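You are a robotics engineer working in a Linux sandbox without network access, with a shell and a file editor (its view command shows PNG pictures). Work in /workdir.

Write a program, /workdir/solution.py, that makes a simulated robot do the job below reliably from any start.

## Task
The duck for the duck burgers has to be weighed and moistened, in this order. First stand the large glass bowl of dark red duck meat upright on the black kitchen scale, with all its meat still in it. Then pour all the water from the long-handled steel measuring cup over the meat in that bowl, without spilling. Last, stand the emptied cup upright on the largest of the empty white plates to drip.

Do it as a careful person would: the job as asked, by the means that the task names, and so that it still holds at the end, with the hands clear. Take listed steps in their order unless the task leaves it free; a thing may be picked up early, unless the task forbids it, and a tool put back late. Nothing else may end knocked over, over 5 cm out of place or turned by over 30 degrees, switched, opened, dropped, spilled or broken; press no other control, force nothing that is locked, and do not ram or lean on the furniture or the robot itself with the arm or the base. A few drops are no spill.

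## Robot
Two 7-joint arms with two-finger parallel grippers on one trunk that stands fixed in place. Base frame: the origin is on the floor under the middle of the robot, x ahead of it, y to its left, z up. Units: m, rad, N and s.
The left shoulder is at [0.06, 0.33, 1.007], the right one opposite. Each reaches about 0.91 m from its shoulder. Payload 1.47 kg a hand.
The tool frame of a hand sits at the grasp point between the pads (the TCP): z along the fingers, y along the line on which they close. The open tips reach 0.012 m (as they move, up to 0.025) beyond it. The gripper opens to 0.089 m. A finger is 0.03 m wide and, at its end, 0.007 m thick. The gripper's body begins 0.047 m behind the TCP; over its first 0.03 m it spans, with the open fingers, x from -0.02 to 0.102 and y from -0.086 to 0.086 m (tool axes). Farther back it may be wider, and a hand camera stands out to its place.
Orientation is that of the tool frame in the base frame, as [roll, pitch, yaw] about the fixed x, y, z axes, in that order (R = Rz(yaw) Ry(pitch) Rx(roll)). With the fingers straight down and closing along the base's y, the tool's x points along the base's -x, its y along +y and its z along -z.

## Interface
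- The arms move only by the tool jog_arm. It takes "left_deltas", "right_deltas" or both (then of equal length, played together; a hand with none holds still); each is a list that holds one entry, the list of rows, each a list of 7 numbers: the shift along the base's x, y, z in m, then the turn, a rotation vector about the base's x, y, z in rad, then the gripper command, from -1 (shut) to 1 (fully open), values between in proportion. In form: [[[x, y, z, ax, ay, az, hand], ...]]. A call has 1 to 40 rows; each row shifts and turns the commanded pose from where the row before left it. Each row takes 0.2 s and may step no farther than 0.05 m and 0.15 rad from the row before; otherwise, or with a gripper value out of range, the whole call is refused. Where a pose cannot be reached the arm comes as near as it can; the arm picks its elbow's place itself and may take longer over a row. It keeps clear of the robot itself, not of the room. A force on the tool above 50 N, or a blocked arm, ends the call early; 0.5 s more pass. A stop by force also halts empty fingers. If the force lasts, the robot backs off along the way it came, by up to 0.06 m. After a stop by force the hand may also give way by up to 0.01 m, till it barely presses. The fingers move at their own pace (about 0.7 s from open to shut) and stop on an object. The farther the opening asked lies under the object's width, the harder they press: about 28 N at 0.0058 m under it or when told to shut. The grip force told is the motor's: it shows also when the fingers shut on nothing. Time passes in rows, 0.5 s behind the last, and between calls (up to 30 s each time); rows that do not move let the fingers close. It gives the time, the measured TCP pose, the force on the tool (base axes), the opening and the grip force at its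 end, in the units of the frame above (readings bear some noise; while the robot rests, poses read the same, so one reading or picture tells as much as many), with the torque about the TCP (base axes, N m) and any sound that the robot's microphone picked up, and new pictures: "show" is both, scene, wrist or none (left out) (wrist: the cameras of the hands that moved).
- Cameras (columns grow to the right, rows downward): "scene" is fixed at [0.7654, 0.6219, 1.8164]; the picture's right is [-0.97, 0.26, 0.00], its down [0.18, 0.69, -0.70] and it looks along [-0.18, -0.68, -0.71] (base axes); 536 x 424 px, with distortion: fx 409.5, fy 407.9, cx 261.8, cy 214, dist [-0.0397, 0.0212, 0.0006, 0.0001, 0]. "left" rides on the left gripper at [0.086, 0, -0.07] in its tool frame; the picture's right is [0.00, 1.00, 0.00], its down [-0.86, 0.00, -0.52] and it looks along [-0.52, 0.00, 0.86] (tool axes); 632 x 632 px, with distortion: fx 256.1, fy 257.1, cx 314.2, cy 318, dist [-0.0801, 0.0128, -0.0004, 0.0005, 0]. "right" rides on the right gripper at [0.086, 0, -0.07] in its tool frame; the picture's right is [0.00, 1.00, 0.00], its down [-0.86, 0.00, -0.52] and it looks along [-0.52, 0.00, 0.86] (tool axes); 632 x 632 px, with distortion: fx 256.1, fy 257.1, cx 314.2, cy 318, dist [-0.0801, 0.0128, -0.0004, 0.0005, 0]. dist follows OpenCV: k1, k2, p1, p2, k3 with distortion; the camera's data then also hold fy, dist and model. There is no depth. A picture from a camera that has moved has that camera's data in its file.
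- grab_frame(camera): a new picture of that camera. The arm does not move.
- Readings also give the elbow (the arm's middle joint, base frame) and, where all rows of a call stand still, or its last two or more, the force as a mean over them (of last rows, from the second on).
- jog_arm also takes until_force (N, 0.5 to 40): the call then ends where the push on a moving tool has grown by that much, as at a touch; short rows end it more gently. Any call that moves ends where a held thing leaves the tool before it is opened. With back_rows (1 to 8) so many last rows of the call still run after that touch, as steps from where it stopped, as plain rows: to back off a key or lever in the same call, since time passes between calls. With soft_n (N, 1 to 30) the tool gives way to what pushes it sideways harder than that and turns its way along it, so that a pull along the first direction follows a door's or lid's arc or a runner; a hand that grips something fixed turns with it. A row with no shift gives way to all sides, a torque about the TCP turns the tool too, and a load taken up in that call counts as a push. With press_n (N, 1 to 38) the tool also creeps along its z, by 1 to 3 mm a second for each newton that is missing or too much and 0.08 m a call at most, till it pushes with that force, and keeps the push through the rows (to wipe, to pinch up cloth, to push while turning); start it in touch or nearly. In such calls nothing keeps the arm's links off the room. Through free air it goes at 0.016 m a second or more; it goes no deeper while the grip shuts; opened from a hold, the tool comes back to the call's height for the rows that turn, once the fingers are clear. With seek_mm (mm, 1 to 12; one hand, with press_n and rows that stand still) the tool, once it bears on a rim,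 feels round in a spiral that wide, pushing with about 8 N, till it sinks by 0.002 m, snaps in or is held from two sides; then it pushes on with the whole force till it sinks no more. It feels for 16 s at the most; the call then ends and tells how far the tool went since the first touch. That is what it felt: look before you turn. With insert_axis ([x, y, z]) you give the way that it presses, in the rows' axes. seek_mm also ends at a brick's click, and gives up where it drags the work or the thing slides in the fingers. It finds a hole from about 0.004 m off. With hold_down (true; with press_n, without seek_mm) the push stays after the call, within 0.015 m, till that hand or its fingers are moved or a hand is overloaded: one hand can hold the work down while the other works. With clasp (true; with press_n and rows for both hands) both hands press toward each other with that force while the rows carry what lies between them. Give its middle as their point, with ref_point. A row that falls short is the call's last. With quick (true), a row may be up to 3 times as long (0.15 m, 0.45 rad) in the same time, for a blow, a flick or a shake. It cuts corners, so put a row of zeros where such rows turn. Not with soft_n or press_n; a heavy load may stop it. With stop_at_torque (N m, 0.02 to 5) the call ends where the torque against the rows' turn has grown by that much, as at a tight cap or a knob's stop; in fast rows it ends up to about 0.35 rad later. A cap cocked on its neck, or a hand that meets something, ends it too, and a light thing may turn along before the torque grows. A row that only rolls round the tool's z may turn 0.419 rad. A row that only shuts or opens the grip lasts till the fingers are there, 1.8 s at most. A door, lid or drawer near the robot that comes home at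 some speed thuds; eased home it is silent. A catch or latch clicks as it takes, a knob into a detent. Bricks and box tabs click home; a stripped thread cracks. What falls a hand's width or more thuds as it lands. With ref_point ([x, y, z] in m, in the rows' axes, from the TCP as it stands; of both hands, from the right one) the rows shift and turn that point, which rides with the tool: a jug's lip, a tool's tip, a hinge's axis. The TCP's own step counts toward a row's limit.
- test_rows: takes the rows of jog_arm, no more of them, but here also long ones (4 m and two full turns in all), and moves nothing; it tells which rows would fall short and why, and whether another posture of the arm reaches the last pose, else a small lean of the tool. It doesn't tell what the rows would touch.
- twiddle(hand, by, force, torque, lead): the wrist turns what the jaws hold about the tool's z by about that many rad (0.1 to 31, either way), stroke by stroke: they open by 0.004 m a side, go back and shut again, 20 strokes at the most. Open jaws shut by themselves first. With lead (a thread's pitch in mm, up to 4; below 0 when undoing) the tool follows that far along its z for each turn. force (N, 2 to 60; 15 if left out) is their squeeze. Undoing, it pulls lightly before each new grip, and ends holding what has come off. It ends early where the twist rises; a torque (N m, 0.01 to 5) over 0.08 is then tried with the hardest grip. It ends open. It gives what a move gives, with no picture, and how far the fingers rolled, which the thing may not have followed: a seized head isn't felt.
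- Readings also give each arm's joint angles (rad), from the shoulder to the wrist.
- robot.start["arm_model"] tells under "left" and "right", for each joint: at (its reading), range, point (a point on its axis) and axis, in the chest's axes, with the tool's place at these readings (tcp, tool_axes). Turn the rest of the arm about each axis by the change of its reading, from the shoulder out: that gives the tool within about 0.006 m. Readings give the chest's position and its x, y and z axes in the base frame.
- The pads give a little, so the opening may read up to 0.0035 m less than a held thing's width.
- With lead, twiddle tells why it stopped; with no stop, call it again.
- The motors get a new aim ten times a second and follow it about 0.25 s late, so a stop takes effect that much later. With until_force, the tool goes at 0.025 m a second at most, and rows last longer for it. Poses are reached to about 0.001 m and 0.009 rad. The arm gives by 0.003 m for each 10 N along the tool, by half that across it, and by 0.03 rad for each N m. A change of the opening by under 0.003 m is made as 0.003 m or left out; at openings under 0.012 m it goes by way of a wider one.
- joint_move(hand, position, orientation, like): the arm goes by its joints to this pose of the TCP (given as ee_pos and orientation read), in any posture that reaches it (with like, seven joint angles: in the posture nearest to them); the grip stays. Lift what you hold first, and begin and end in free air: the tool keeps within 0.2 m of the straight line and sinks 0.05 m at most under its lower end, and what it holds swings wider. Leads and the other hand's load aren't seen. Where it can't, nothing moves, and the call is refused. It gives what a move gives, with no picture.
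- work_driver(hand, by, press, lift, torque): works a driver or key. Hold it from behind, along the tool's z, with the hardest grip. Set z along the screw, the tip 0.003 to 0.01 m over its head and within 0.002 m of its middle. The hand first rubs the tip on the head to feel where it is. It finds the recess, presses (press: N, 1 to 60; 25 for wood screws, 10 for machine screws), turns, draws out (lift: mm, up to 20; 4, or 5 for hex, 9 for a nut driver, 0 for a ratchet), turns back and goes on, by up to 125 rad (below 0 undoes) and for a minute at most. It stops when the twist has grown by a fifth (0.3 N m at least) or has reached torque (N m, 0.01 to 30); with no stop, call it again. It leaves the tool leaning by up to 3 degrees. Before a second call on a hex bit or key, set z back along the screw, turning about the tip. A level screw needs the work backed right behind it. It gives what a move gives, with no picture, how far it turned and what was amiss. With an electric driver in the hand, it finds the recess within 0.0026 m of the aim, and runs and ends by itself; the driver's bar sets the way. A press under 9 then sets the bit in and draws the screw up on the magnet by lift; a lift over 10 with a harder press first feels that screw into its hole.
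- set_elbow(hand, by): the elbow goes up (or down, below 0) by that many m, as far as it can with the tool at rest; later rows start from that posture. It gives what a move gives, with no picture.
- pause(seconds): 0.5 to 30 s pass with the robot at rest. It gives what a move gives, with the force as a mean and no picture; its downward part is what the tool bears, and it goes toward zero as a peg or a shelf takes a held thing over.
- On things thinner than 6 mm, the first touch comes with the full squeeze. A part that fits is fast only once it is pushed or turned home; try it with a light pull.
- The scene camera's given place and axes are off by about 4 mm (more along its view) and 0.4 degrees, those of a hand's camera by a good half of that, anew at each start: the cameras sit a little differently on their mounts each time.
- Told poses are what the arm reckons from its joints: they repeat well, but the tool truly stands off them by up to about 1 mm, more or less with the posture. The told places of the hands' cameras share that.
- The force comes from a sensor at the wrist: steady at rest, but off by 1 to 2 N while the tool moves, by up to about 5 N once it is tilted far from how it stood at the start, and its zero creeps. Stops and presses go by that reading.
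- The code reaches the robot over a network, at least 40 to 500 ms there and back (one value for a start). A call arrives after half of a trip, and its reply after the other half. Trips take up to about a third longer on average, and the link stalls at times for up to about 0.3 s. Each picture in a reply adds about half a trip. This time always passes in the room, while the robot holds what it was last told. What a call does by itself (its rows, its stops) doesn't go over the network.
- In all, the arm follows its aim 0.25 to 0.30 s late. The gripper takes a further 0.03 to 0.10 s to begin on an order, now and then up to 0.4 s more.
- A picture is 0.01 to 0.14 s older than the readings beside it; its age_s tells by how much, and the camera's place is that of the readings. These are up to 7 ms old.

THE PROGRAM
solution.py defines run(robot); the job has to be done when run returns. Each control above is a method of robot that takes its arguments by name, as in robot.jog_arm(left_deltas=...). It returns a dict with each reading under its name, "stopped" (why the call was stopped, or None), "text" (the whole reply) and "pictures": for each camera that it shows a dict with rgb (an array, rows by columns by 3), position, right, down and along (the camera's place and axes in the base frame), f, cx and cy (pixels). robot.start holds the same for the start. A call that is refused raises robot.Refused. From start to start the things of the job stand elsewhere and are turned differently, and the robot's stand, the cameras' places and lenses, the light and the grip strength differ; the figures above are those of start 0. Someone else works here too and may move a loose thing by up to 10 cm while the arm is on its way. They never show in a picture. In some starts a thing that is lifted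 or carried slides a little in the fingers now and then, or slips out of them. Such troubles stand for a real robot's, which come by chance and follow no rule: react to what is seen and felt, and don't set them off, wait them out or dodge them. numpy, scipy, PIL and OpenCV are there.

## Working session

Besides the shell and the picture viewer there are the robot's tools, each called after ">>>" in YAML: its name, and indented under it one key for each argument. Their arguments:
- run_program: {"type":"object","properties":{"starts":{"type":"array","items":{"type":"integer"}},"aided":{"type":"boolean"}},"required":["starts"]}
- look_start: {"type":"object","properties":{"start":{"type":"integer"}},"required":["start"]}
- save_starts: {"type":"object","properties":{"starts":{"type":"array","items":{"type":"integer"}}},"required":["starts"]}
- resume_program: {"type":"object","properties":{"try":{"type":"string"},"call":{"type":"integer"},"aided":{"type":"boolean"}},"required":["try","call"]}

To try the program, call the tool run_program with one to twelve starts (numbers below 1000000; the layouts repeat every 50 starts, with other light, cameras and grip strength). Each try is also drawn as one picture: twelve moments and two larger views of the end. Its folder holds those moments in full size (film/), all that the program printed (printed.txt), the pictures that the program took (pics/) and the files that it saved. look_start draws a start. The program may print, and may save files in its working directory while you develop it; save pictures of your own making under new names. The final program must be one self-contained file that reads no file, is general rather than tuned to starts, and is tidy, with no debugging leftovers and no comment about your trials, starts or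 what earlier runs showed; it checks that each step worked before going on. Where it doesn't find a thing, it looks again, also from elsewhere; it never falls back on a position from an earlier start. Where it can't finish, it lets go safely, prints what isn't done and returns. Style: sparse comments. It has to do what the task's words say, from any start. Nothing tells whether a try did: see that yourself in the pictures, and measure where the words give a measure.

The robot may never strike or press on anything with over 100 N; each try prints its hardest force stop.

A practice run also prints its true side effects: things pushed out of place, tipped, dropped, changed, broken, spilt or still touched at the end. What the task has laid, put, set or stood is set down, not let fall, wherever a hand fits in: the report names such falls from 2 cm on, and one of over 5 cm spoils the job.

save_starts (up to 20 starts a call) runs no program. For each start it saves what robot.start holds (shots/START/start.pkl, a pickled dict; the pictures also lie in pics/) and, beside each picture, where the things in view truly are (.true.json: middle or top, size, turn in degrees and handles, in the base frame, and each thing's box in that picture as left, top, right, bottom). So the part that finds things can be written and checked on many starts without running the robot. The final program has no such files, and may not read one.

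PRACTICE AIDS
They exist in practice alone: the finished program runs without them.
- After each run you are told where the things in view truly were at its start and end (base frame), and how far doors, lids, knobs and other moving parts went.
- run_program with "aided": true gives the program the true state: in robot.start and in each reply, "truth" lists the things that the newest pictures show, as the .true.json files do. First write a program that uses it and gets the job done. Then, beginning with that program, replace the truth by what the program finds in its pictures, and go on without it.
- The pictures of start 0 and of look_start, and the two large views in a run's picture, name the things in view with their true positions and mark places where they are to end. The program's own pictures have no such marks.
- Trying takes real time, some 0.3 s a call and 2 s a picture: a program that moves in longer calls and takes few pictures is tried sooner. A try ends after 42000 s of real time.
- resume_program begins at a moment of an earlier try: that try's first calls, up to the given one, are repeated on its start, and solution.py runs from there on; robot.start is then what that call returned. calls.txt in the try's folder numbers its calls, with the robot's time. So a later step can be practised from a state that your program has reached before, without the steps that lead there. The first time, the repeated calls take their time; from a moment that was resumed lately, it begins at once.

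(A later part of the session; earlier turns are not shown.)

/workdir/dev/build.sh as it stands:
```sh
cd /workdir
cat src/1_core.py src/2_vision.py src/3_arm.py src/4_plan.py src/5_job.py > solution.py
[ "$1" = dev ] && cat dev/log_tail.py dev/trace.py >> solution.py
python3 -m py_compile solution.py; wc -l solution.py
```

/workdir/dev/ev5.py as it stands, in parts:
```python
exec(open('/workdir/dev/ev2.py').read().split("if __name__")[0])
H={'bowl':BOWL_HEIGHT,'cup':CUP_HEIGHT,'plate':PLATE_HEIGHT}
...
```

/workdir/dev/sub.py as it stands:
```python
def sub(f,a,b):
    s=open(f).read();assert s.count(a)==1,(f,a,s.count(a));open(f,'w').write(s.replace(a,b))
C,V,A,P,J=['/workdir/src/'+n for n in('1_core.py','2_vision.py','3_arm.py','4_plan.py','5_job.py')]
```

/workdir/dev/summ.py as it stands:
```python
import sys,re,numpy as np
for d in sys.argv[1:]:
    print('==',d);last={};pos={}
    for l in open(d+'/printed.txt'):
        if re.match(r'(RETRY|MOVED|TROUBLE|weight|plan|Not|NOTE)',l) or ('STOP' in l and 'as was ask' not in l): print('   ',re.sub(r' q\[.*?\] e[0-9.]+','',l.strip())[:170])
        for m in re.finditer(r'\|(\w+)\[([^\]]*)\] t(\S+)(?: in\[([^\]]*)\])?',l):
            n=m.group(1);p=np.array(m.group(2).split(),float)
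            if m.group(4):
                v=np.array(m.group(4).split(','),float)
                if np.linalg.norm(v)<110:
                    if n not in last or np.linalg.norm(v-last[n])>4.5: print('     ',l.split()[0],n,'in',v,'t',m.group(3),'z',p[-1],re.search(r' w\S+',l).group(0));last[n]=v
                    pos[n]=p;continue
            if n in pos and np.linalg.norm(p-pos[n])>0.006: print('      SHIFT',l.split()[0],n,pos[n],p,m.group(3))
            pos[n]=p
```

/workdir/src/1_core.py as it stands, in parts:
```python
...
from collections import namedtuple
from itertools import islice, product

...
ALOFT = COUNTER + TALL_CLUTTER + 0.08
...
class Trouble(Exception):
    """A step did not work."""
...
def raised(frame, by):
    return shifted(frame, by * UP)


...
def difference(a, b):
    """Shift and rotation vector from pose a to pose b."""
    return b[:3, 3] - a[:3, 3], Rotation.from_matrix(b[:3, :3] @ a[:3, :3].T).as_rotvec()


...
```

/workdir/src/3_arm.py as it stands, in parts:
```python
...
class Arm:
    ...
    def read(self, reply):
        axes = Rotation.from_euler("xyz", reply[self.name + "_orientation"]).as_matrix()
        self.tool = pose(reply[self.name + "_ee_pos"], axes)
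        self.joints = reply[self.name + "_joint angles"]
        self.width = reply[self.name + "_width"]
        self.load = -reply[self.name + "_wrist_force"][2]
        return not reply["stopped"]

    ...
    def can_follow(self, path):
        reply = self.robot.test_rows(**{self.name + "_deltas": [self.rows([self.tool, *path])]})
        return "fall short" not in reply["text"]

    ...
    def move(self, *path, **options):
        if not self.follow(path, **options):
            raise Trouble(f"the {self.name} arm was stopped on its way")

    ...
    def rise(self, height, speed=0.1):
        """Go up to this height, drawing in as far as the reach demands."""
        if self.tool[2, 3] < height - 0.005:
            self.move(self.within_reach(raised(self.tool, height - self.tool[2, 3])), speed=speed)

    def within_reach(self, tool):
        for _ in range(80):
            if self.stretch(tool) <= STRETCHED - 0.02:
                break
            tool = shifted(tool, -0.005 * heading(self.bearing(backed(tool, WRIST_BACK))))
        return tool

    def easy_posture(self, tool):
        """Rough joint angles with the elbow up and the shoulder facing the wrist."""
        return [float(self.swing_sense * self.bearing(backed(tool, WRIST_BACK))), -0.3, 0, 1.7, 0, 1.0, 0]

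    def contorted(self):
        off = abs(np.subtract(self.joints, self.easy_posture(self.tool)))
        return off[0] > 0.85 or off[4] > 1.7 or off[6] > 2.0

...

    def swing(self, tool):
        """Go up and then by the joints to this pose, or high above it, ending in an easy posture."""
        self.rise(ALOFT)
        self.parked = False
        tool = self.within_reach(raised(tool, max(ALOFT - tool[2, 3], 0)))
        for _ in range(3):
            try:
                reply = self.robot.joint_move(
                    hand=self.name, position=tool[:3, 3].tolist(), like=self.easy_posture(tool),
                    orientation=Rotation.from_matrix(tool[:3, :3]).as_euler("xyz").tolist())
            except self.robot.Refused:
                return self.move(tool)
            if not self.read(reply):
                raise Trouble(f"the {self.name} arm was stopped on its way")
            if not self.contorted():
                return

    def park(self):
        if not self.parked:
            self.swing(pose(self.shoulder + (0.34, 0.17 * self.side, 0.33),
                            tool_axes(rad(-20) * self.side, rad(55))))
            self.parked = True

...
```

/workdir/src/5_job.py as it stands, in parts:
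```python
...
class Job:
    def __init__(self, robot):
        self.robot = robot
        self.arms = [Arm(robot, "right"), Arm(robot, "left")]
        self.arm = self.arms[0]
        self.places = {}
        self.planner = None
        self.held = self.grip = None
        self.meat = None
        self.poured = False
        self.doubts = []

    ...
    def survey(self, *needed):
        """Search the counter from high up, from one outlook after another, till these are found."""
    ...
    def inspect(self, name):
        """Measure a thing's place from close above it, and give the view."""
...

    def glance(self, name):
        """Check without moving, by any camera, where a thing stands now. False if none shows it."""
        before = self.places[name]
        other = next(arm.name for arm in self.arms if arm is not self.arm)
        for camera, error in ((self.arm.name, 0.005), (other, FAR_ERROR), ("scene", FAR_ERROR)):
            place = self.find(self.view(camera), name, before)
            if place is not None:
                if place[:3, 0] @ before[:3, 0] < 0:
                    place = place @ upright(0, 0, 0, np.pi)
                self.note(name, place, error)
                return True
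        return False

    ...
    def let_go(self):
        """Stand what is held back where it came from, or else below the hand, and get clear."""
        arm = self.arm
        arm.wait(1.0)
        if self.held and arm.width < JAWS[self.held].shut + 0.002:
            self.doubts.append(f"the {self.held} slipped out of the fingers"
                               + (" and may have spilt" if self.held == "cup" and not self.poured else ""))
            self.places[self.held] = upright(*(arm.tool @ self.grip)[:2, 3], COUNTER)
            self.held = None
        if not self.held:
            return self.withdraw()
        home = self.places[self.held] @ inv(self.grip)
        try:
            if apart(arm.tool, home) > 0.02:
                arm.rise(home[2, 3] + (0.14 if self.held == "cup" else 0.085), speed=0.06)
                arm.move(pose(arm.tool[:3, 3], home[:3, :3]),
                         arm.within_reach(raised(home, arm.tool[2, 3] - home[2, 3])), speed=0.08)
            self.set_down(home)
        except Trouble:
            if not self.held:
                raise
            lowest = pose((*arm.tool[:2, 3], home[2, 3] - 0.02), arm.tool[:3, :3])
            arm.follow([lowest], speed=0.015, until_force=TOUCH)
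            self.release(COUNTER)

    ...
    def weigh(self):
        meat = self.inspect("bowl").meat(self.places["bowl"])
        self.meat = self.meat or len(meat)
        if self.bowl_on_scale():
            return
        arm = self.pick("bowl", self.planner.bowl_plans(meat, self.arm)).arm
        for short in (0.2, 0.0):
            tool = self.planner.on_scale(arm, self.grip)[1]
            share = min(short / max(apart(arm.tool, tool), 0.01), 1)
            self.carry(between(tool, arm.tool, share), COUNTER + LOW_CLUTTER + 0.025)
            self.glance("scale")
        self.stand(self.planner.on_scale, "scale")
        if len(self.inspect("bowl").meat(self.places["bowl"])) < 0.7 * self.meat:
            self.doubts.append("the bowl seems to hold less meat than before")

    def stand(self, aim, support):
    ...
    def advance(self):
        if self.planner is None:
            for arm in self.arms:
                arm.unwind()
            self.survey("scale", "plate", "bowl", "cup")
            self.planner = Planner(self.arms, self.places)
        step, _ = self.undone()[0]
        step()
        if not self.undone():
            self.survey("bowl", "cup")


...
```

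>>> run_program:
  starts: [26,27,28,29,30,32,33,34]
  aided: true

```text
start 26: the program ran to its end; ended at 167 s after 91 calls; force stops 0; side effects: none; picture: runs/014_start26/film.png
truly, at the start (base frame, m): large glass bowl middle [0.92, -0.319, 0.968], turned 90.0 degrees; kitchen scale pan top [0.617, 0.165, 0.948], turned 90.0 degrees; measuring cup middle [0.582, -0.084, 0.956], turned -15.0 degrees; side plate top [0.835, -0.092, 0.936], turned 3.0 degrees; tomato ketchup bottle flip lid middle [0.565, 0.34, 1.13], turned to -0.0 degrees (shut 0.0, open 150.0); tomato ketchup bottle middle [0.565, 0.34, 1.028], turned 90.0 degrees
truly, at the end (base frame, m): large glass bowl middle [0.618, 0.168, 0.986], turned 145.0 degrees; kitchen scale pan top [0.617, 0.165, 0.948], turned 90.0 degrees; measuring cup middle [0.876, -0.092, 0.962], turned -2.0 degrees; side plate top [0.835, -0.092, 0.936], turned 3.0 degrees; tomato ketchup bottle flip lid middle [0.565, 0.34, 1.13], turned to -0.0 degrees (shut 0.0, open 150.0); mild mustard bottle middle [0.56, 0.44, 1.022], turned 90.0 degrees; pepper mill middle [0.56, 0.62, 1.02], turned 90.0 degrees; tomato ketchup bottle middle [0.565, 0.34, 1.028], turned 90.0 degrees; salt shaker middle [0.56, 0.54, 0.974], turned 90.0 degrees; duck meat piece middle [0.598, 0.14, 0.991]
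truly, parts that move: tomato ketchup bottle flip lid turns from 0 (shut) to 150 (open) degrees: -0 at the start, -0 to -0 on the way, -0 at the end; scoop thumb lever turns from 0 (shut) to 12 (open) degrees: -0 at the start, -0 to -0 on the way, -0 at the end; kitchen scale tare button slides from 0 (shut) to 2 (open) mm: -0 at the start, -0 to -0 on the way, -0 at the end
e/rest_cup/glance
  see plate 0.92 [0.834, -0.092, 0.935] yaw0 err[-1, 0]
  164.9 jog_a r p[0.742 -0.119 1.229] q[-0.5 0.4 1.0 1.3 -0.6 0.7 0.3] e1.26 w0.0883 g0.1 f[0.4 -0.4 0.5]
  166.9 joint r p[0.4 -0.09 1.307] q[0.4 -0.6 0.2 1.9 -0.2 1.0 0.4] e1.28 w0.0883 g0.1 f[0.5 -0.6 0.5]
  pic 37 right g/advance/survey
  see bowl 0.87 [0.61, 0.163, 0.957] yaw0 err[-8, -5]
  see cup 1.02 [0.846, -0.089, 0.926] yaw-1 err[13, 2]
The bowl is on the scale, the water is poured and the cup is on the plate.

start 27: the program ran to its end; ended at 198 s after 92 calls; force stops 0; side effects: none; picture: runs/014_start27/film.png
truly, at the start (base frame, m): large glass bowl middle [0.778, -0.188, 0.968], turned -102.0 degrees; kitchen scale pan top [0.467, 0.265, 0.948], turned 90.0 degrees; measuring cup middle [0.458, 0.073, 0.956], turned -17.0 degrees; side plate top [0.7, 0.11, 0.936], turned 90.0 degrees; tomato ketchup bottle flip lid middle [0.415, 0.44, 1.13], turned to -0.0 degrees (shut 0.0, open 150.0); tomato ketchup bottle middle [0.415, 0.44, 1.028], turned 90.0 degrees; kitchen scale middle [0.485, 0.265, 0.939], turned 90.0 degrees; kitchen scale tare button middle [0.571, 0.32, 0.949], slid to -0.0 (shut 0.0, open 0.002); mild mustard bottle middle [0.41, 0.54, 1.022], turned 90.0 degrees; half burger wrapper middle [0.536, -0.679, 0.947], its own corners [[0.534, -0.664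, 0.934], [0.544, -0.667, 0.936], [0.548, -0.711, 0.93], [0.542, -0.713, 0.93]], 39% lying open; beef burger half middle [0.539, -0.704, 0.948]
truly, at the end (base frame, m): large glass bowl middle [0.467, 0.268, 0.986], turned -12.0 degrees; kitchen scale pan top [0.467, 0.265, 0.948], turned 90.0 degrees; measuring cup middle [0.746, 0.113, 0.962], turned 1.0 degrees; side plate top [0.7, 0.11, 0.936], turned 90.0 degrees; duck meat piece middle [0.459, 0.234, 0.989]; duck meat piece middle [0.475, 0.301, 0.991]; duck meat piece middle [0.468, 0.268, 0.966]; tomato ketchup bottle flip lid middle [0.415, 0.44, 1.13], turned to -0.0 degrees (shut 0.0, open 150.0); kitchen scale middle [0.485, 0.265, 0.939], turned 90.0 degrees; processor start key middle [0.725, -0.599, 1.044], slid to -0.0 (shut 0.0, open 0.002); half burger wrapper middle [0.536, -0.679, 0.947], its own corners [[0.534, -0.664, 0.934], [0.544, -0.667, 0.936], [0.548, -0.711, 0.93], [0.542, -0.713, 0.93]], 39% lying open
truly, parts that move: tomato ketchup bottle flip lid turns from 0 (shut) to 150 (open) degrees: -0 at the start, -0 to -0 on the way, -0 at the end; kitchen scale tare button slides from 0 (shut) to 2 (open) mm: -0 at the start, -0 to -0 on the way, -0 at the end; scoop thumb lever turns from 0 (shut) to 12 (open) degrees: -0 at the start, -0 to -0 on the way, -0 at the end; processor start key slides from 0 (shut) to 2 (open) mm: -0 at the start, -0 to -0 on the way, -0 at the end
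dvance/rest_cup/glance
  see plate 0.93 [0.701, 0.113, 0.935] yaw0 err[1, 3]
  195.6 jog_a l p[0.614 0.144 1.23] q[-0.0 -0.2 0.3 1.9 0.1 0.6 -0.1] e1.30 w0.0888 g0.1 f[-0.4 0.3 0.1]
  197.3 joint l p[0.4 0.09 1.307] q[0.4 -0.6 0.2 2.0 -0.2 1.0 0.4] e1.27 w0.0888 g0.1 f[-0.1 0.6 0.0]
  pic 36 left g/advance/survey
  see bowl 0.70 [0.458, 0.235, 0.956] yaw0 err[-9, -33]
  see cup 1.00 [0.715, 0.117, 0.926] yaw2 err[13, 4]
The bowl is on the scale, the water is poured and the cup is on the plate.

start 28: the program ran to its end; ended at 162 s after 91 calls; force stops 0; side effects: none; picture: runs/014_start28/film.png
truly, at the start (base frame, m): large glass bowl middle [0.92, -0.269, 0.968], turned 90.0 degrees; kitchen scale pan top [0.617, 0.215, 0.948], turned 90.0 degrees; measuring cup middle [0.566, -0.041, 0.956], turned -110.0 degrees; side plate top [0.801, -0.034, 0.936], turned -68.0 degrees; tomato ketchup bottle flip lid middle [0.565, 0.39, 1.13], turned to -0.0 degrees (shut 0.0, open 150.0); tomato ketchup bottle middle [0.565, 0.39, 1.028], turned 90.0 degrees; kitchen scale middle [0.635, 0.215, 0.939], turned 90.0 degrees; mild mustard bottle middle [0.56, 0.49, 1.022], turned 90.0 degrees
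truly, at the end (base frame, m): large glass bowl middle [0.622, 0.215, 0.986], turned 142.0 degrees; kitchen scale pan top [0.617, 0.215, 0.948], turned 90.0 degrees; measuring cup middle [0.811, -0.073, 0.962], turned -77.0 degrees; side plate top [0.801, -0.034, 0.936], turned -68.0 degrees; tomato ketchup bottle flip lid middle [0.565, 0.39, 1.13], turned to -0.0 degrees (shut 0.0, open 150.0); duck meat piece middle [0.601, 0.188, 0.991]; duck meat piece middle [0.621, 0.215, 0.966]; duck meat piece middle [0.645, 0.241, 0.989]; tomato ketchup bottle middle [0.565, 0.39, 1.028], turned 90.0 degrees
truly, parts that move: tomato ketchup bottle flip lid turns from 0 (shut) to 150 (open) degrees: -0 at the start, -0 to -0 on the way, -0 at the end; scoop thumb lever turns from 0 (shut) to 12 (open) degrees: -0 at the start, -0 to -0 on the way, -0 at the end; kitchen scale tare button slides from 0 (shut) to 2 (open) mm: -0 at the start, -0 to -0 on the way, -0 at the end
ance/rest_cup/glance
  see plate 0.96 [0.801, -0.032, 0.928] yaw0 err[0, 2]
  159.6 jog_a l p[0.715 0.01 1.229] q[0.3 0.3 0.2 1.3 -0.1 0.7 0.1] e1.27 w0.0888 g0.1 f[-1.1 0.3 -0.2]
  162.2 joint l p[0.4 0.09 1.307] q[0.4 -0.6 0.2 1.9 -0.2 1.0 0.4] e1.28 w0.0888 g0.0 f[-1.0 0.4 -0.4]
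  pic 38 left g/advance/survey
  see bowl 0.91 [0.613, 0.213, 0.956] yaw0 err[-9, -2]
  see cup 0.97 [0.806, -0.031, 0.926] yaw-80 err[4, 0]
The bowl is on the scale, the water is poured and the cup is on the plate.

start 29: the program ran to its end; ended at 171 s after 91 calls; force stops 0; side effects: none; picture: runs/014_start29/film.png
truly, at the start (base frame, m): large glass bowl middle [0.92, -0.269, 0.968], turned 90.0 degrees; kitchen scale pan top [0.617, 0.215, 0.948], turned 90.0 degrees; measuring cup middle [0.62, -0.043, 0.956], turned 162.0 degrees; side plate top [0.85, 0.06, 0.936], turned 90.0 degrees; tomato ketchup bottle flip lid middle [0.565, 0.39, 1.13], turned to -0.0 degrees (shut 0.0, open 150.0)
truly, at the end (base frame, m): large glass bowl middle [0.621, 0.216, 0.986], turned 126.0 degrees; kitchen scale pan top [0.617, 0.215, 0.948], turned 90.0 degrees; measuring cup middle [0.807, 0.063, 0.962], turned 175.0 degrees; side plate top [0.85, 0.06, 0.936], turned 90.0 degrees; tomato ketchup bottle flip lid middle [0.565, 0.39, 1.13], turned to -0.0 degrees (shut 0.0, open 150.0); duck meat piece middle [0.593, 0.197, 0.991]; duck meat piece middle [0.62, 0.217, 0.966]; duck meat piece middle [0.65, 0.235, 0.989]; tomato ketchup bottle middle [0.565, 0.39, 1.028], turned 90.0 degrees
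truly, parts that move: tomato ketchup bottle flip lid turns from 0 (shut) to 150 (open) degrees: -0 at the start, -0 to -0 on the way, -0 at the end; scoop thumb lever turns from 0 (shut) to 12 (open) degrees: -0 at the start, -0 to -0 on the way, -0 at the end; kitchen scale tare button slides from 0 (shut) to 2 (open) mm: -0 at the start, -0 to -0 on the way, -0 at the end
e/rest_cup/glance
  see plate 0.92 [0.847, 0.058, 0.932] yaw0 err[-3, -2]
  168.5 jog_a l p[0.757 0.092 1.231] q[0.0 0.4 0.4 1.2 -0.3 0.7 0.1] e1.26 w0.0888 g0.1 f[-1.0 -0.8 -1.8]
  170.5 joint l p[0.4 0.09 1.307] q[0.4 -0.6 0.2 1.9 -0.2 1.0 0.4] e1.28 w0.0888 g0.1 f[-0.5 -0.7 -0.9]
  pic 36 left g/advance/survey
  see bowl 0.96 [0.613, 0.21, 0.955] yaw0 err[-8, -6]
  see cup 0.97 [0.856, 0.056, 0.926] yaw174 err[6, -3]
The bowl is on the scale, the water is poured and the cup is on the plate.

start 30: the program ran to its end; ended at 178 s after 92 calls; force stops 0; side effects: none; picture: runs/014_start30/film.png
truly, at the start (base frame, m): large glass bowl middle [0.92, -0.319, 0.968], turned 90.0 degrees; kitchen scale pan top [0.617, 0.165, 0.948], turned 90.0 degrees; measuring cup middle [0.639, -0.059, 0.956], turned -83.0 degrees; side plate top [0.85, 0.01, 0.936], turned 90.0 degrees; tomato ketchup bottle flip lid middle [0.565, 0.34, 1.13], turned to -0.0 degrees (shut 0.0, open 150.0); tomato ketchup bottle middle [0.565, 0.34, 1.028], turned 90.0 degrees
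truly, at the end (base frame, m): large glass bowl middle [0.617, 0.166, 0.986], turned 144.0 degrees; measuring cup middle [0.874, -0.023, 0.962], turned -57.0 degrees; side plate top [0.85, 0.01, 0.936], turned 90.0 degrees; tomato ketchup bottle flip lid middle [0.565, 0.34, 1.13], turned to -0.0 degrees (shut 0.0, open 150.0); duck meat piece middle [0.597, 0.139, 0.991]; duck meat piece middle [0.617, 0.166, 0.966]; duck meat piece middle [0.64, 0.192, 0.989]; tomato ketchup bottle middle [0.565, 0.34, 1.028], turned 90.0 degrees; kitchen scale middle [0.635, 0.165, 0.939], turned 90.0 degrees
truly, parts that move: tomato ketchup bottle flip lid turns from 0 (shut) to 150 (open) degrees: -0 at the start, -0 to -0 on the way, -0 at the end; scoop thumb lever turns from 0 (shut) to 12 (open) degrees: -0 at the start, -0 to -0 on the way, -0 at the end; kitchen scale tare button slides from 0 (shut) to 2 (open) mm: -0 at the start, -0 to -0 on the way, -0 at the end
 g/advance/rest_cup/glance
  see plate 0.91 [0.851, 0.013, 0.931] yaw0 err[1, 3]
  175.3 jog_a l p[0.763 0.049 1.23] q[0.2 0.5 0.2 1.1 -0.2 0.7 0.1] e1.25 w0.0887 g0.1 f[0.1 0.2 0.0]
  177.6 joint l p[0.4 0.09 1.307] q[0.4 -0.6 0.2 2.0 -0.2 1.0 0.4] e1.27 w0.0887 g0.0 f[0.1 0.0 0.1]
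  pic 37 left g/advance/survey
  see bowl 0.94 [0.612, 0.167, 0.955] yaw0 err[-5, 1]
  see cup 0.97 [0.863, 0.015, 0.926] yaw-58 err[12, 2]
The bowl is on the scale, the water is poured and the cup is on the plate.

start 32: the program ran to its end; ended at 178 s after 90 calls; force stops 0; side effects: none; picture: runs/014_start32/film.png
truly, at the start (base frame, m): large glass bowl middle [0.92, -0.319, 0.968], turned 90.0 degrees; kitchen scale pan top [0.617, 0.165, 0.948], turned 90.0 degrees; measuring cup middle [0.578, -0.05, 0.956], turned -164.0 degrees; side plate top [0.809, -0.064, 0.936], turned 175.0 degrees; tomato ketchup bottle flip lid middle [0.565, 0.34, 1.13], turned to -0.0 degrees (shut 0.0, open 150.0); tomato ketchup bottle middle [0.565, 0.34, 1.028], turned 90.0 degrees; kitchen scale middle [0.635, 0.165, 0.939], turned 90.0 degrees; mild mustard bottle middle [0.56, 0.44, 1.022], turned 90.0 degrees
truly, at the end (base frame, m): large glass bowl middle [0.622, 0.17, 0.986], turned 146.0 degrees; kitchen scale pan top [0.617, 0.165, 0.948], turned 90.0 degrees; measuring cup middle [0.768, -0.062, 0.962], turned -179.0 degrees; side plate top [0.809, -0.064, 0.936], turned 175.0 degrees; tomato ketchup bottle flip lid middle [0.565, 0.34, 1.13], turned to -0.0 degrees (shut 0.0, open 150.0); mild mustard bottle middle [0.56, 0.44, 1.022], turned 90.0 degrees; pepper mill middle [0.56, 0.62, 1.02], turned 90.0 degrees; tomato ketchup bottle middle [0.565, 0.34, 1.028], turned 90.0 degrees; salt shaker middle [0.56, 0.54, 0.974], turned 90.0 degrees; duck meat piece middle [0.602, 0.142, 0.991]
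truly, parts that move: tomato ketchup bottle flip lid turns from 0 (shut) to 150 (open) degrees: -0 at the start, -0 to -0 on the way, -0 at the end; scoop thumb lever turns from 0 (shut) to 12 (open) degrees: -0 at the start, -0 to -0 on the way, -0 at the end; kitchen scale tare button slides from 0 (shut) to 2 (open) mm: -0 at the start, -0 to -0 on the way, -0 at the end
st_cup/glance
  see plate 0.90 [0.807, -0.064, 0.937] yaw0 err[-2, 0]
  175.6 jog_a r p[0.718 -0.095 1.231] q[0.5 0.2 -0.1 1.4 0.0 0.6 -0.0] e1.28 w0.0889 g0.1 f[1.2 -1.2 -2.0]
  177.4 joint r p[0.4 -0.09 1.307] q[0.4 -0.6 0.2 1.9 -0.2 1.0 0.4] e1.28 w0.0889 g0.0 f[1.0 -1.0 -1.8]
  pic 37 right g/advance/survey
  see bowl 0.85 [0.615, 0.168, 0.958] yaw0 err[-7, -2]
  see cup 0.99 [0.822, -0.06, 0.926] yaw-180 err[11, 1]
The bowl is on the scale, the water is poured and the cup is on the plate.

start 33: the program ran to its end; ended at 205 s after 93 calls; force stops 0; side effects: none; picture: runs/014_start33/film.png
truly, at the start (base frame, m): large glass bowl middle [0.92, -0.169, 0.968], turned 90.0 degrees; kitchen scale pan top [0.617, 0.315, 0.948], turned 90.0 degrees; measuring cup middle [0.572, 0.018, 0.956], turned -138.0 degrees; side plate top [0.784, 0.071, 0.936], turned 99.0 degrees; half burger wrapper middle [0.686, -0.629, 0.947], its own corners [[0.684, -0.613, 0.934], [0.694, -0.617, 0.936], [0.699, -0.661, 0.93], [0.692, -0.663, 0.93]], 39% lying open; beef burger half middle [0.689, -0.653, 0.948]; beef burger half middle [0.69, -0.688, 0.948]; half burger wrapper middle [0.692, -0.714, 0.946], its own corners [[0.691, -0.732, 0.93], [0.686, -0.728, 0.93], [0.683, -0.678, 0.93], [0.687, -0.678, 0.93]], 41% lying open
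truly, at the end (base frame, m): large glass bowl middle [0.617, 0.319, 0.986], turned 120.0 degrees; kitchen scale pan top [0.617, 0.315, 0.948], turned 90.0 degrees; measuring cup middle [0.741, 0.065, 0.962], turned -171.0 degrees; side plate top [0.784, 0.071, 0.936], turned 99.0 degrees; duck meat piece middle [0.588, 0.302, 0.991]
truly, parts that move: tomato ketchup bottle flip lid turns from 0 (shut) to 150 (open) degrees: -0 at the start, -0 to -0 on the way, -0 at the end; scoop thumb lever turns from 0 (shut) to 12 (open) degrees: -0 at the start, -0 to -0 on the way, -0 at the end; kitchen scale tare button slides from 0 (shut) to 2 (open) mm: -0 at the start, -0 to -0 on the way, -0 at the end
ance/rest_cup/glance
  see plate 0.95 [0.786, 0.071, 0.93] yaw0 err[2, 0]
  201.8 jog_a l p[0.694 0.102 1.23] q[0.3 0.1 0.0 1.6 -0.0 0.6 0.0] e1.29 w0.0888 g0.1 f[-0.1 0.3 0.1]
  204.5 joint l p[0.401 0.09 1.307] q[0.4 -0.6 0.2 1.9 -0.2 1.1 0.4] e1.28 w0.0888 g0.0 f[-0.1 0.1 0.4]
  pic 36 left g/advance/survey
  see bowl 0.84 [0.614, 0.312, 0.958] yaw0 err[-3, -7]
  see cup 0.92 [0.794, 0.071, 0.926] yaw-172 err[10, -1]
The bowl is on the scale, the water is poured and the cup is on the plate.

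start 34: the program ran to its end; ended at 187 s after 101 calls; force stops 0; side effects: none; picture: runs/014_start34/film.png
truly, at the start (base frame, m): large glass bowl middle [0.92, -0.269, 0.968], turned 90.0 degrees; kitchen scale pan top [0.617, 0.215, 0.948], turned 90.0 degrees; measuring cup middle [0.647, 0.024, 0.956], turned -17.0 degrees; side plate top [0.85, 0.06, 0.936], turned 90.0 degrees; tomato ketchup bottle flip lid middle [0.565, 0.39, 1.13], turned to -0.0 degrees (shut 0.0, open 150.0); tomato ketchup bottle middle [0.565, 0.39, 1.028], turned 90.0 degrees; kitchen scale middle [0.635, 0.215, 0.939], turned 90.0 degrees; half burger wrapper middle [0.686, -0.729, 0.947], its own corners [[0.684, -0.714, 0.934], [0.694, -0.717, 0.936], [0.698, -0.761, 0.93], [0.692, -0.763, 0.93]], 39% lying open
truly, at the end (base frame, m): large glass bowl middle [0.622, 0.215, 0.986], turned 126.0 degrees; measuring cup middle [0.889, 0.039, 0.962], turned -31.0 degrees; side plate top [0.85, 0.06, 0.936], turned 90.0 degrees; tomato ketchup bottle flip lid middle [0.565, 0.39, 1.13], turned to -0.0 degrees (shut 0.0, open 150.0); duck meat piece middle [0.593, 0.195, 0.991]; duck meat piece middle [0.621, 0.215, 0.966]; duck meat piece middle [0.651, 0.233, 0.989]; tomato ketchup bottle middle [0.565, 0.39, 1.028], turned 90.0 degrees
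truly, parts that move: tomato ketchup bottle flip lid turns from 0 (shut) to 150 (open) degrees: -0 at the start, -0 to -0 on the way, -0 at the end; scoop thumb lever turns from 0 (shut) to 12 (open) degrees: -0 at the start, -0 to -0 on the way, -0 at the end; kitchen scale tare button slides from 0 (shut) to 2 (open) mm: -0 at the start, -0 to -0 on the way, -0 at the end
ance/rest_cup/glance
  see plate 0.90 [0.848, 0.061, 0.932] yaw0 err[-2, 1]
  184.2 jog_a l p[0.76 0.092 1.23] q[-0.1 0.4 0.6 1.2 -0.4 0.7 0.2] e1.26 w0.0887 g0.0 f[0.3 -0.1 0.3]
  186.5 joint l p[0.399 0.09 1.307] q[0.4 -0.6 0.2 1.9 -0.2 1.1 0.4] e1.28 w0.0887 g0.0 f[0.2 -0.3 0.5]
  pic 39 left g/advance/survey
  see bowl 0.93 [0.614, 0.213, 0.958] yaw0 err[-8, -2]
  see cup 1.01 [0.862, 0.063, 0.926] yaw-29 err[10, 2]
The bowl is on the scale, the water is poured and the cup is on the plate.
```

```bash
cd /workdir && python3 dev/summ.py runs/014_*; for d in runs/014_*; do grep -h " joint " $d/printed.txt | sed 's/ e1.*//; s/joint //' | tr -d '\n'; echo; done
```

```text
== runs/014_start26
    plan right c1.2 az-13 lean54 z0.991
      45.4 bowl in [-36.  55.  33.] t 0 z 0.987  w0.009
    plan right c2.4 az4 lean50 z0.966 lip63 to12
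      97.0 cup in [20. 15. 39.] t 0 z 0.956  w0.0787
== runs/014_start27
    plan right c0.7 az-33 lean47 z0.991
      50.3 bowl in [-30.  55.  39.] t 1 z 0.968  w0.008
    plan left c2.5 az-34 lean44 z0.966 lip-63 to21
      115.0 cup in [ 23. -15.  36.] t 0 z 0.956  w0.0788
== runs/014_start28
    plan right c1.6 az-8 lean54 z0.991
      38.0 bowl in [-36.  54.  30.] t 0 z 0.968  w0.0092
    plan left c2.5 az-58 lean50 z0.966 lip95 to-11
      94.0 cup in [12. 33. 29.] t 0 z 0.976  w0.0776
== runs/014_start29
    plan right c1.6 az8 lean54 z0.991
      42.2 bowl in [-35. -54.  32.] t 1 z 0.969  w0.0083
    plan left c2.6 az-34 lean43 z0.968 lip209 to3
      97.0 cup in [-36.  11. -16.] t 0 z 0.956  w0.0792
== runs/014_start30
    plan right c1.2 az-13 lean54 z0.991
      46.1 bowl in [-34.  55.  34.] t 1 z 0.969  w0.0087
    plan left c3.6 az-47 lean44 z0.966 lip80 to-17
      104.7 cup in [19. 25. 32.] t 0 z 0.956  w0.0792
== runs/014_start32
    plan right c1.3 az-13 lean54 z0.991
      47.9 bowl in [-35.  54.  34.] t 1 z 0.969  w0.0088
      69.3 bowl in [-36.  55.  39.] t 2 z 1.014  w0.0081
    plan right c2.6 az31 lean43 z0.968 lip-119 to27
      102.8 cup in [-37. -12. -17.] t 0 z 0.975  w0.0793
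== runs/014_start33
    plan right c1.6 az8 lean54 z0.991
      44.5 bowl in [-36. -54.  33.] t 1 z 0.968  w0.0084
    plan left c2.7 az12 lean43 z0.968 lip193 to-1
      112.1 cup in [-36.  22. -16.] t 0 z 0.956  w0.0784
    NOTE slid
== runs/014_start34
    plan right c1.5 az8 lean54 z0.991
      44.0 bowl in [-36. -55.  33.] t 0 z 0.987  w0.0085
    plan left c2.3 az2 lean50 z0.966 lip63 to3
      108.5 cup in [20. 14. 39.] t 0 z 0.956  w0.0788
  14.3 l p[0.401 0.5 1.337] q[-0.7 -0.5 -0.2 1.8 0.8 1.4 -1.1]  19.7 r p[0.4 -0.09 1.307] q[1.3 -0.0 -0.4 1.1 2.7 -1.4 -2.6]  20.9 r p[0.4 -0.09 1.307] q[1.3 -0.0 -0.4 1.1 2.7 -1.4 -2.6]  22.2 r p[0.4 -0.09 1.307] q[1.3 -0.0 -0.4 1.1 2.7 -1.4 -2.6]  29.9 r p[0.828 -0.32 1.23] q[0.0 0.5 0.0 1.0 -0.0 0.8 0.0]  86.7 r p[0.501 -0.076 1.23] q[0.1 -0.4 0.4 2.0 -0.3 0.7 0.7]  166.9 r p[0.4 -0.09 1.307] q[0.4 -0.6 0.2 1.9 -0.2 1.0 0.4]
  16.4 l p[0.4 0.5 1.337] q[-0.2 -0.6 -0.4 1.8 0.5 1.3 -1.0]  21.6 r p[0.4 -0.09 1.307] q[1.5 -0.0 -0.6 1.1 2.7 -1.4 -2.6]  22.9 r p[0.4 -0.09 1.307] q[1.5 -0.0 -0.6 1.1 2.7 -1.4 -2.6]  24.1 r p[0.4 -0.09 1.307] q[1.5 -0.0 -0.6 1.1 2.7 -1.4 -2.6]  32.5 r p[0.69 -0.209 1.229] q[0.4 0.0 -0.3 1.7 0.0 0.6 0.0]  98.0 r p[0.401 -0.499 1.336] q[-0.2 -0.6 -0.4 1.9 0.5 1.3 -1.0]  100.3 l p[0.386 0.105 1.23] q[0.6 -0.8 -0.0 2.3 -0.0 0.9 0.0]  197.3 l p[0.4 0.09 1.307] q[0.4 -0.6 0.2 2.0 -0.2 1.0 0.4]
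  15.6 l p[0.4 0.5 1.337] q[-0.2 -0.6 -0.4 1.9 0.5 1.3 -1.0]  17.9 r p[0.4 -0.09 1.307] q[0.9 -0.6 -0.1 1.9 -0.5 1.1 0.6]  78.7 r p[0.401 -0.499 1.337] q[-0.2 -0.6 -0.4 1.8 0.5 1.3 -1.0]  80.8 l p[0.561 0.031 1.23] q[0.8 -0.1 -0.4 1.8 0.6 0.8 -0.8]  162.2 l p[0.4 0.09 1.307] q[0.4 -0.6 0.2 1.9 -0.2 1.0 0.4]
  16.3 l p[0.4 0.5 1.337] q[-2.3 -0.8 0.5 1.7 1.5 2.2 -1.4]  19.4 l p[0.4 0.5 1.337] q[-0.2 -0.6 -0.4 1.8 0.5 1.3 -1.0]  21.6 r p[0.4 -0.09 1.307] q[0.9 -0.6 -0.1 1.9 -0.5 1.1 0.6]  81.9 r p[0.399 -0.501 1.337] q[-0.2 -0.6 -0.4 1.8 0.5 1.3 -1.0]  84.5 l p[0.628 -0.036 1.23] q[0.6 0.2 0.0 1.4 0.0 0.8 -0.0]  145.6 l p[0.592 0.186 1.23] q[0.0 -0.2 0.3 1.8 -0.3 0.8 0.5]  170.5 l p[0.4 0.09 1.307] q[0.4 -0.6 0.2 1.9 -0.2 1.0 0.4]
  15.8 l p[0.4 0.501 1.337] q[-1.8 -0.6 0.4 1.8 1.2 1.9 -1.4]  22.1 r p[0.399 -0.09 1.307] q[1.6 -0.0 -0.7 1.1 2.6 -1.4 -2.6]  22.9 r p[0.4 -0.09 1.307] q[1.6 -0.0 -0.7 1.1 2.6 -1.4 -2.6]  23.8 r p[0.4 -0.09 1.307] q[1.6 -0.0 -0.7 1.1 2.6 -1.4 -2.6]  31.5 r p[0.827 -0.321 1.23] q[0.0 0.5 -0.0 1.0 0.0 0.7 -0.0]  88.8 r p[0.401 -0.499 1.337] q[-0.2 -0.6 -0.4 1.9 0.5 1.3 -1.0]  92.0 l p[0.606 0.006 1.23] q[0.0 0.1 0.5 1.6 0.3 0.8 -0.4]  177.6 l p[0.4 0.09 1.307] q[0.4 -0.6 0.2 2.0 -0.2 1.0 0.4]
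  16.3 l p[0.4 0.5 1.337] q[-0.2 -0.6 -0.4 1.8 0.5 1.3 -1.0]  21.6 r p[0.4 -0.09 1.307] q[1.5 -0.0 -0.6 1.1 2.7 -1.4 -2.6]  22.7 r p[0.4 -0.09 1.307] q[1.5 -0.0 -0.6 1.1 2.7 -1.4 -2.6]  23.9 r p[0.4 -0.09 1.307] q[1.5 -0.0 -0.6 1.1 2.7 -1.4 -2.6]  32.4 r p[0.829 -0.323 1.23] q[0.0 0.5 -0.0 1.0 0.0 0.8 -0.0]  177.4 r p[0.4 -0.09 1.307] q[0.4 -0.6 0.2 1.9 -0.2 1.0 0.4]
  18.0 l p[0.4 0.5 1.337] q[-1.8 -0.6 0.4 1.8 1.2 1.9 -1.4]  20.4 r p[0.4 -0.09 1.307] q[0.4 -0.6 0.2 1.9 -0.2 1.1 0.4]  93.0 r p[0.402 -0.499 1.336] q[-0.2 -0.6 -0.4 1.9 0.5 1.3 -1.0]  97.4 l p[0.569 0.039 1.23] q[0.9 0.0 -0.2 1.5 -0.6 1.2 1.1]  170.9 l p[0.59 0.293 1.23] q[0.2 -0.3 -0.1 1.9 -0.1 0.8 0.1]  204.5 l p[0.401 0.09 1.307] q[0.4 -0.6 0.2 1.9 -0.2 1.1 0.4]
  18.3 l p[0.4 0.5 1.337] q[-0.2 -0.6 -0.4 1.8 0.5 1.3 -1.0]  20.1 r p[0.399 -0.089 1.307] q[0.4 -0.6 0.2 1.9 -0.2 1.1 0.4]  82.9 r p[0.398 -0.501 1.336] q[-0.2 -0.6 -0.4 1.9 0.5 1.3 -1.0]  86.8 l p[0.567 0.035 1.23] q[-0.1 -0.1 0.8 1.7 -0.6 0.9 0.9]  87.7 l p[0.567 0.034 1.23] q[-0.1 -0.1 0.8 1.7 -0.6 0.9 0.9]  88.6 l p[0.567 0.034 1.23] q[-0.1 -0.1 0.8 1.7 -0.6 0.9 0.9]  95.8 l p[0.567 0.034 1.23] q[-0.1 -0.1 0.8 1.7 -0.6 0.9 0.9]  96.7 l p[0.567 0.034 1.23] q[-0.1 -0.1 0.8 1.7 -0.6 0.9 0.9]  97.6 l p[0.567 0.034 1.23] q[-0.1 -0.1 0.8 1.7 -0.6 0.9 0.9]  158.2 l p[0.598 0.191 1.23] q[-0.0 -0.3 0.3 2.0 -0.3 0.6 0.5]  186.5 l p[0.399 0.09 1.307] q[0.4 -0.6 0.2 1.9 -0.2 1.1 0.4]
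```

View /workdir/runs/014_start27/film.png

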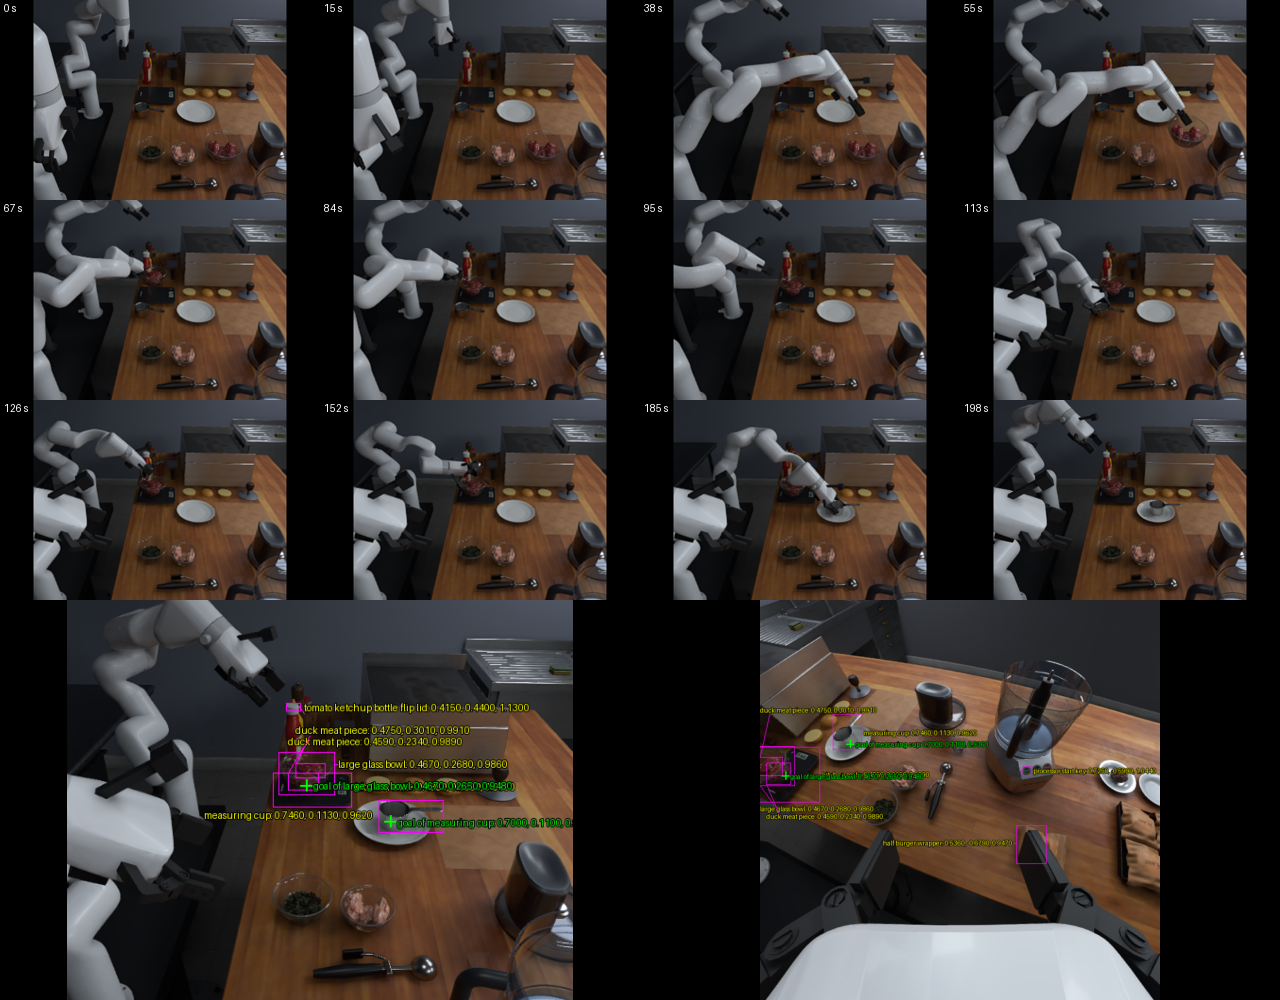

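```bash
cd /workdir && grep -B8 -A8 "NOTE slid" runs/014_start33/printed.txt | cut -c1-190; grep -h "meat " runs/01[34]_*/printed.txt | tr -d '\n'; python3 - <<'E'
import sys;sys.path.insert(0,'/workdir/dev')
from sub import *
s=open(A).read()
i=s.index('    def swing(self');j=s.index('    def park(self')
s=s[:i]+'''    def swing(self, tool):
        """Go up and over to this pose, or high above it, changing to an easier posture if need be."""
        self.rise(ALOFT)
        tool = self.within_reach(raised(tool, max(ALOFT - tool[2, 3], 0)))
        if self.can_follow([tool]):
            self.move(tool, speed=0.15)
            if not self.contorted():
                return
        self.parked = False
        with suppress(self.robot.Refused):
            reply = self.robot.joint_move(
                hand=self.name, position=tool[:3, 3].tolist(), like=self.easy_posture(tool),
                orientation=Rotation.from_matrix(tool[:3, :3]).as_euler("xyz").tolist())
            self.read(reply)
        if norm(difference(self.tool, tool)[0]) > 0.02:
            raise Trouble(f"the {self.name} arm could not swing over")

'''+s[j:]
open(A,'w').write(s)
sub(C,'from itertools','from contextlib import suppress\nfrom itertools')
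sub(J,'''        meat = self.inspect("bowl").meat(self.places["bowl"])
        self.meat = self.meat or len(meat)
        if self.bowl''','''        meat = self.inspect_bowl()
        if self.bowl''')
sub(J,'''        if len(self.inspect("bowl").meat(self.places["bowl"])) < 0.7 * self.meat:
            self.doubts.append("the bowl seems to hold less meat than before")
''','''        self.inspect_bowl()
''')
sub(J,'''    def glance(self''','''    def inspect_bowl(self):
        """Measure the bowl's place and give the points that its meat covers."""
        meat = self.inspect("bowl").meat(self.places["bowl"])
        self.meat = self.meat or len(meat)
        if len(meat) < 0.7 * self.meat:
            self.doubts.add("the bowl seems to hold less meat than before")
        return meat

    def glance(self''')
sub(J,'self.doubts = []','self.doubts = set()')
sub(J,'''            self.doubts.append(f"the {self.held} slipped out of the fingers"
                               + (''','''            self.doubts.add(f"the {self.held} slipped out of the fingers"
                            + (''')
sub(J,'''            self.survey("bowl", "cup")''','''            self.inspect_bowl()
            self.glance("cup")''')
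E
sh dev/build.sh dev
```

```text
  pic 23 left pour/tilt/g/check_grip
  inhand cup 6mm 1deg
  143.9 jog_a l p[0.634 0.306 1.078] q[0.4 -0.2 -0.4 2.3 -0.4 0.0 2.5] e1.30 w0.078 g22.9 f[-0.1 0.1 -0.3] |cup[0.642 0.284 1.116] t80 in[-37, 20, -16]
  pic 24 left pour/tilt/g/check_grip
  inhand cup 6mm 0deg
  149.6 jog_a l p[0.618 0.318 1.111] q[-0.9 -0.2 0.8 2.5 -0.2 -0.7 2.6] e1.30 w0.078 g22.7 f[0.3 0.0 -0.6] |cup[0.61 0.309 1.153] t109 in[-36, 20, -16]
  pic 25 left pour/tilt/g/check_grip
  inhand cup 11mm 2deg
NOTE slid
  151.8 jog_a l p[0.608 0.323 1.112] q[-0.9 -0.2 0.9 2.6 -0.2 -0.7 2.6] e1.30 w0.078 g22.9 f[0.5 0.3 -0.5] |cup[0.599 0.313 1.154] t111 in[-36, 20, -16]
  pic 26 left pour/tilt/g/check_grip
  inhand cup 1mm 0deg
  155.3 pause l p[0.608 0.323 1.112] q[-0.9 -0.2 0.9 2.6 -0.2 -0.7 2.6] e1.30 w0.078 g22.7 f[0.3 0.2 -0.4]
  159.8 jog_a l p[0.63 0.296 1.09] q[1.0 -0.1 -0.9 2.0 -0.2 0.7 1.8] e1.30 w0.078 g23.0 f[-0.4 0.1 -0.3] |cup[0.638 0.258 1.114] t51 in[-37, 20, -16]
  pic 27 left pour/tilt/g/check_grip
  inhand cup 3mm 3deg
  165.6 jog_a l p[0.59 0.294 1.115] q[1.1 -0.5 -0.9 2.2 -0.7 0.6 0.6] e1.28 w0.078 g22.5 f[-0.2 0.3 0.0] |cup[0.551 0.274 1.103] t1 in[-37, 21, -16]
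  meat 850  meat 1015  meat 907  meat 1055  meat 858  meat 1018  meat 861  meat 1023  meat 778  meat 927  meat 855  meat 1013  meat 897  meat 1072  meat 843  meat 991  meat 872  meat 1038  meat 858  meat 1005  meat 872  meat 1018  meat 869  meat 1023  meat 819  meat 9631079 solution.py
```

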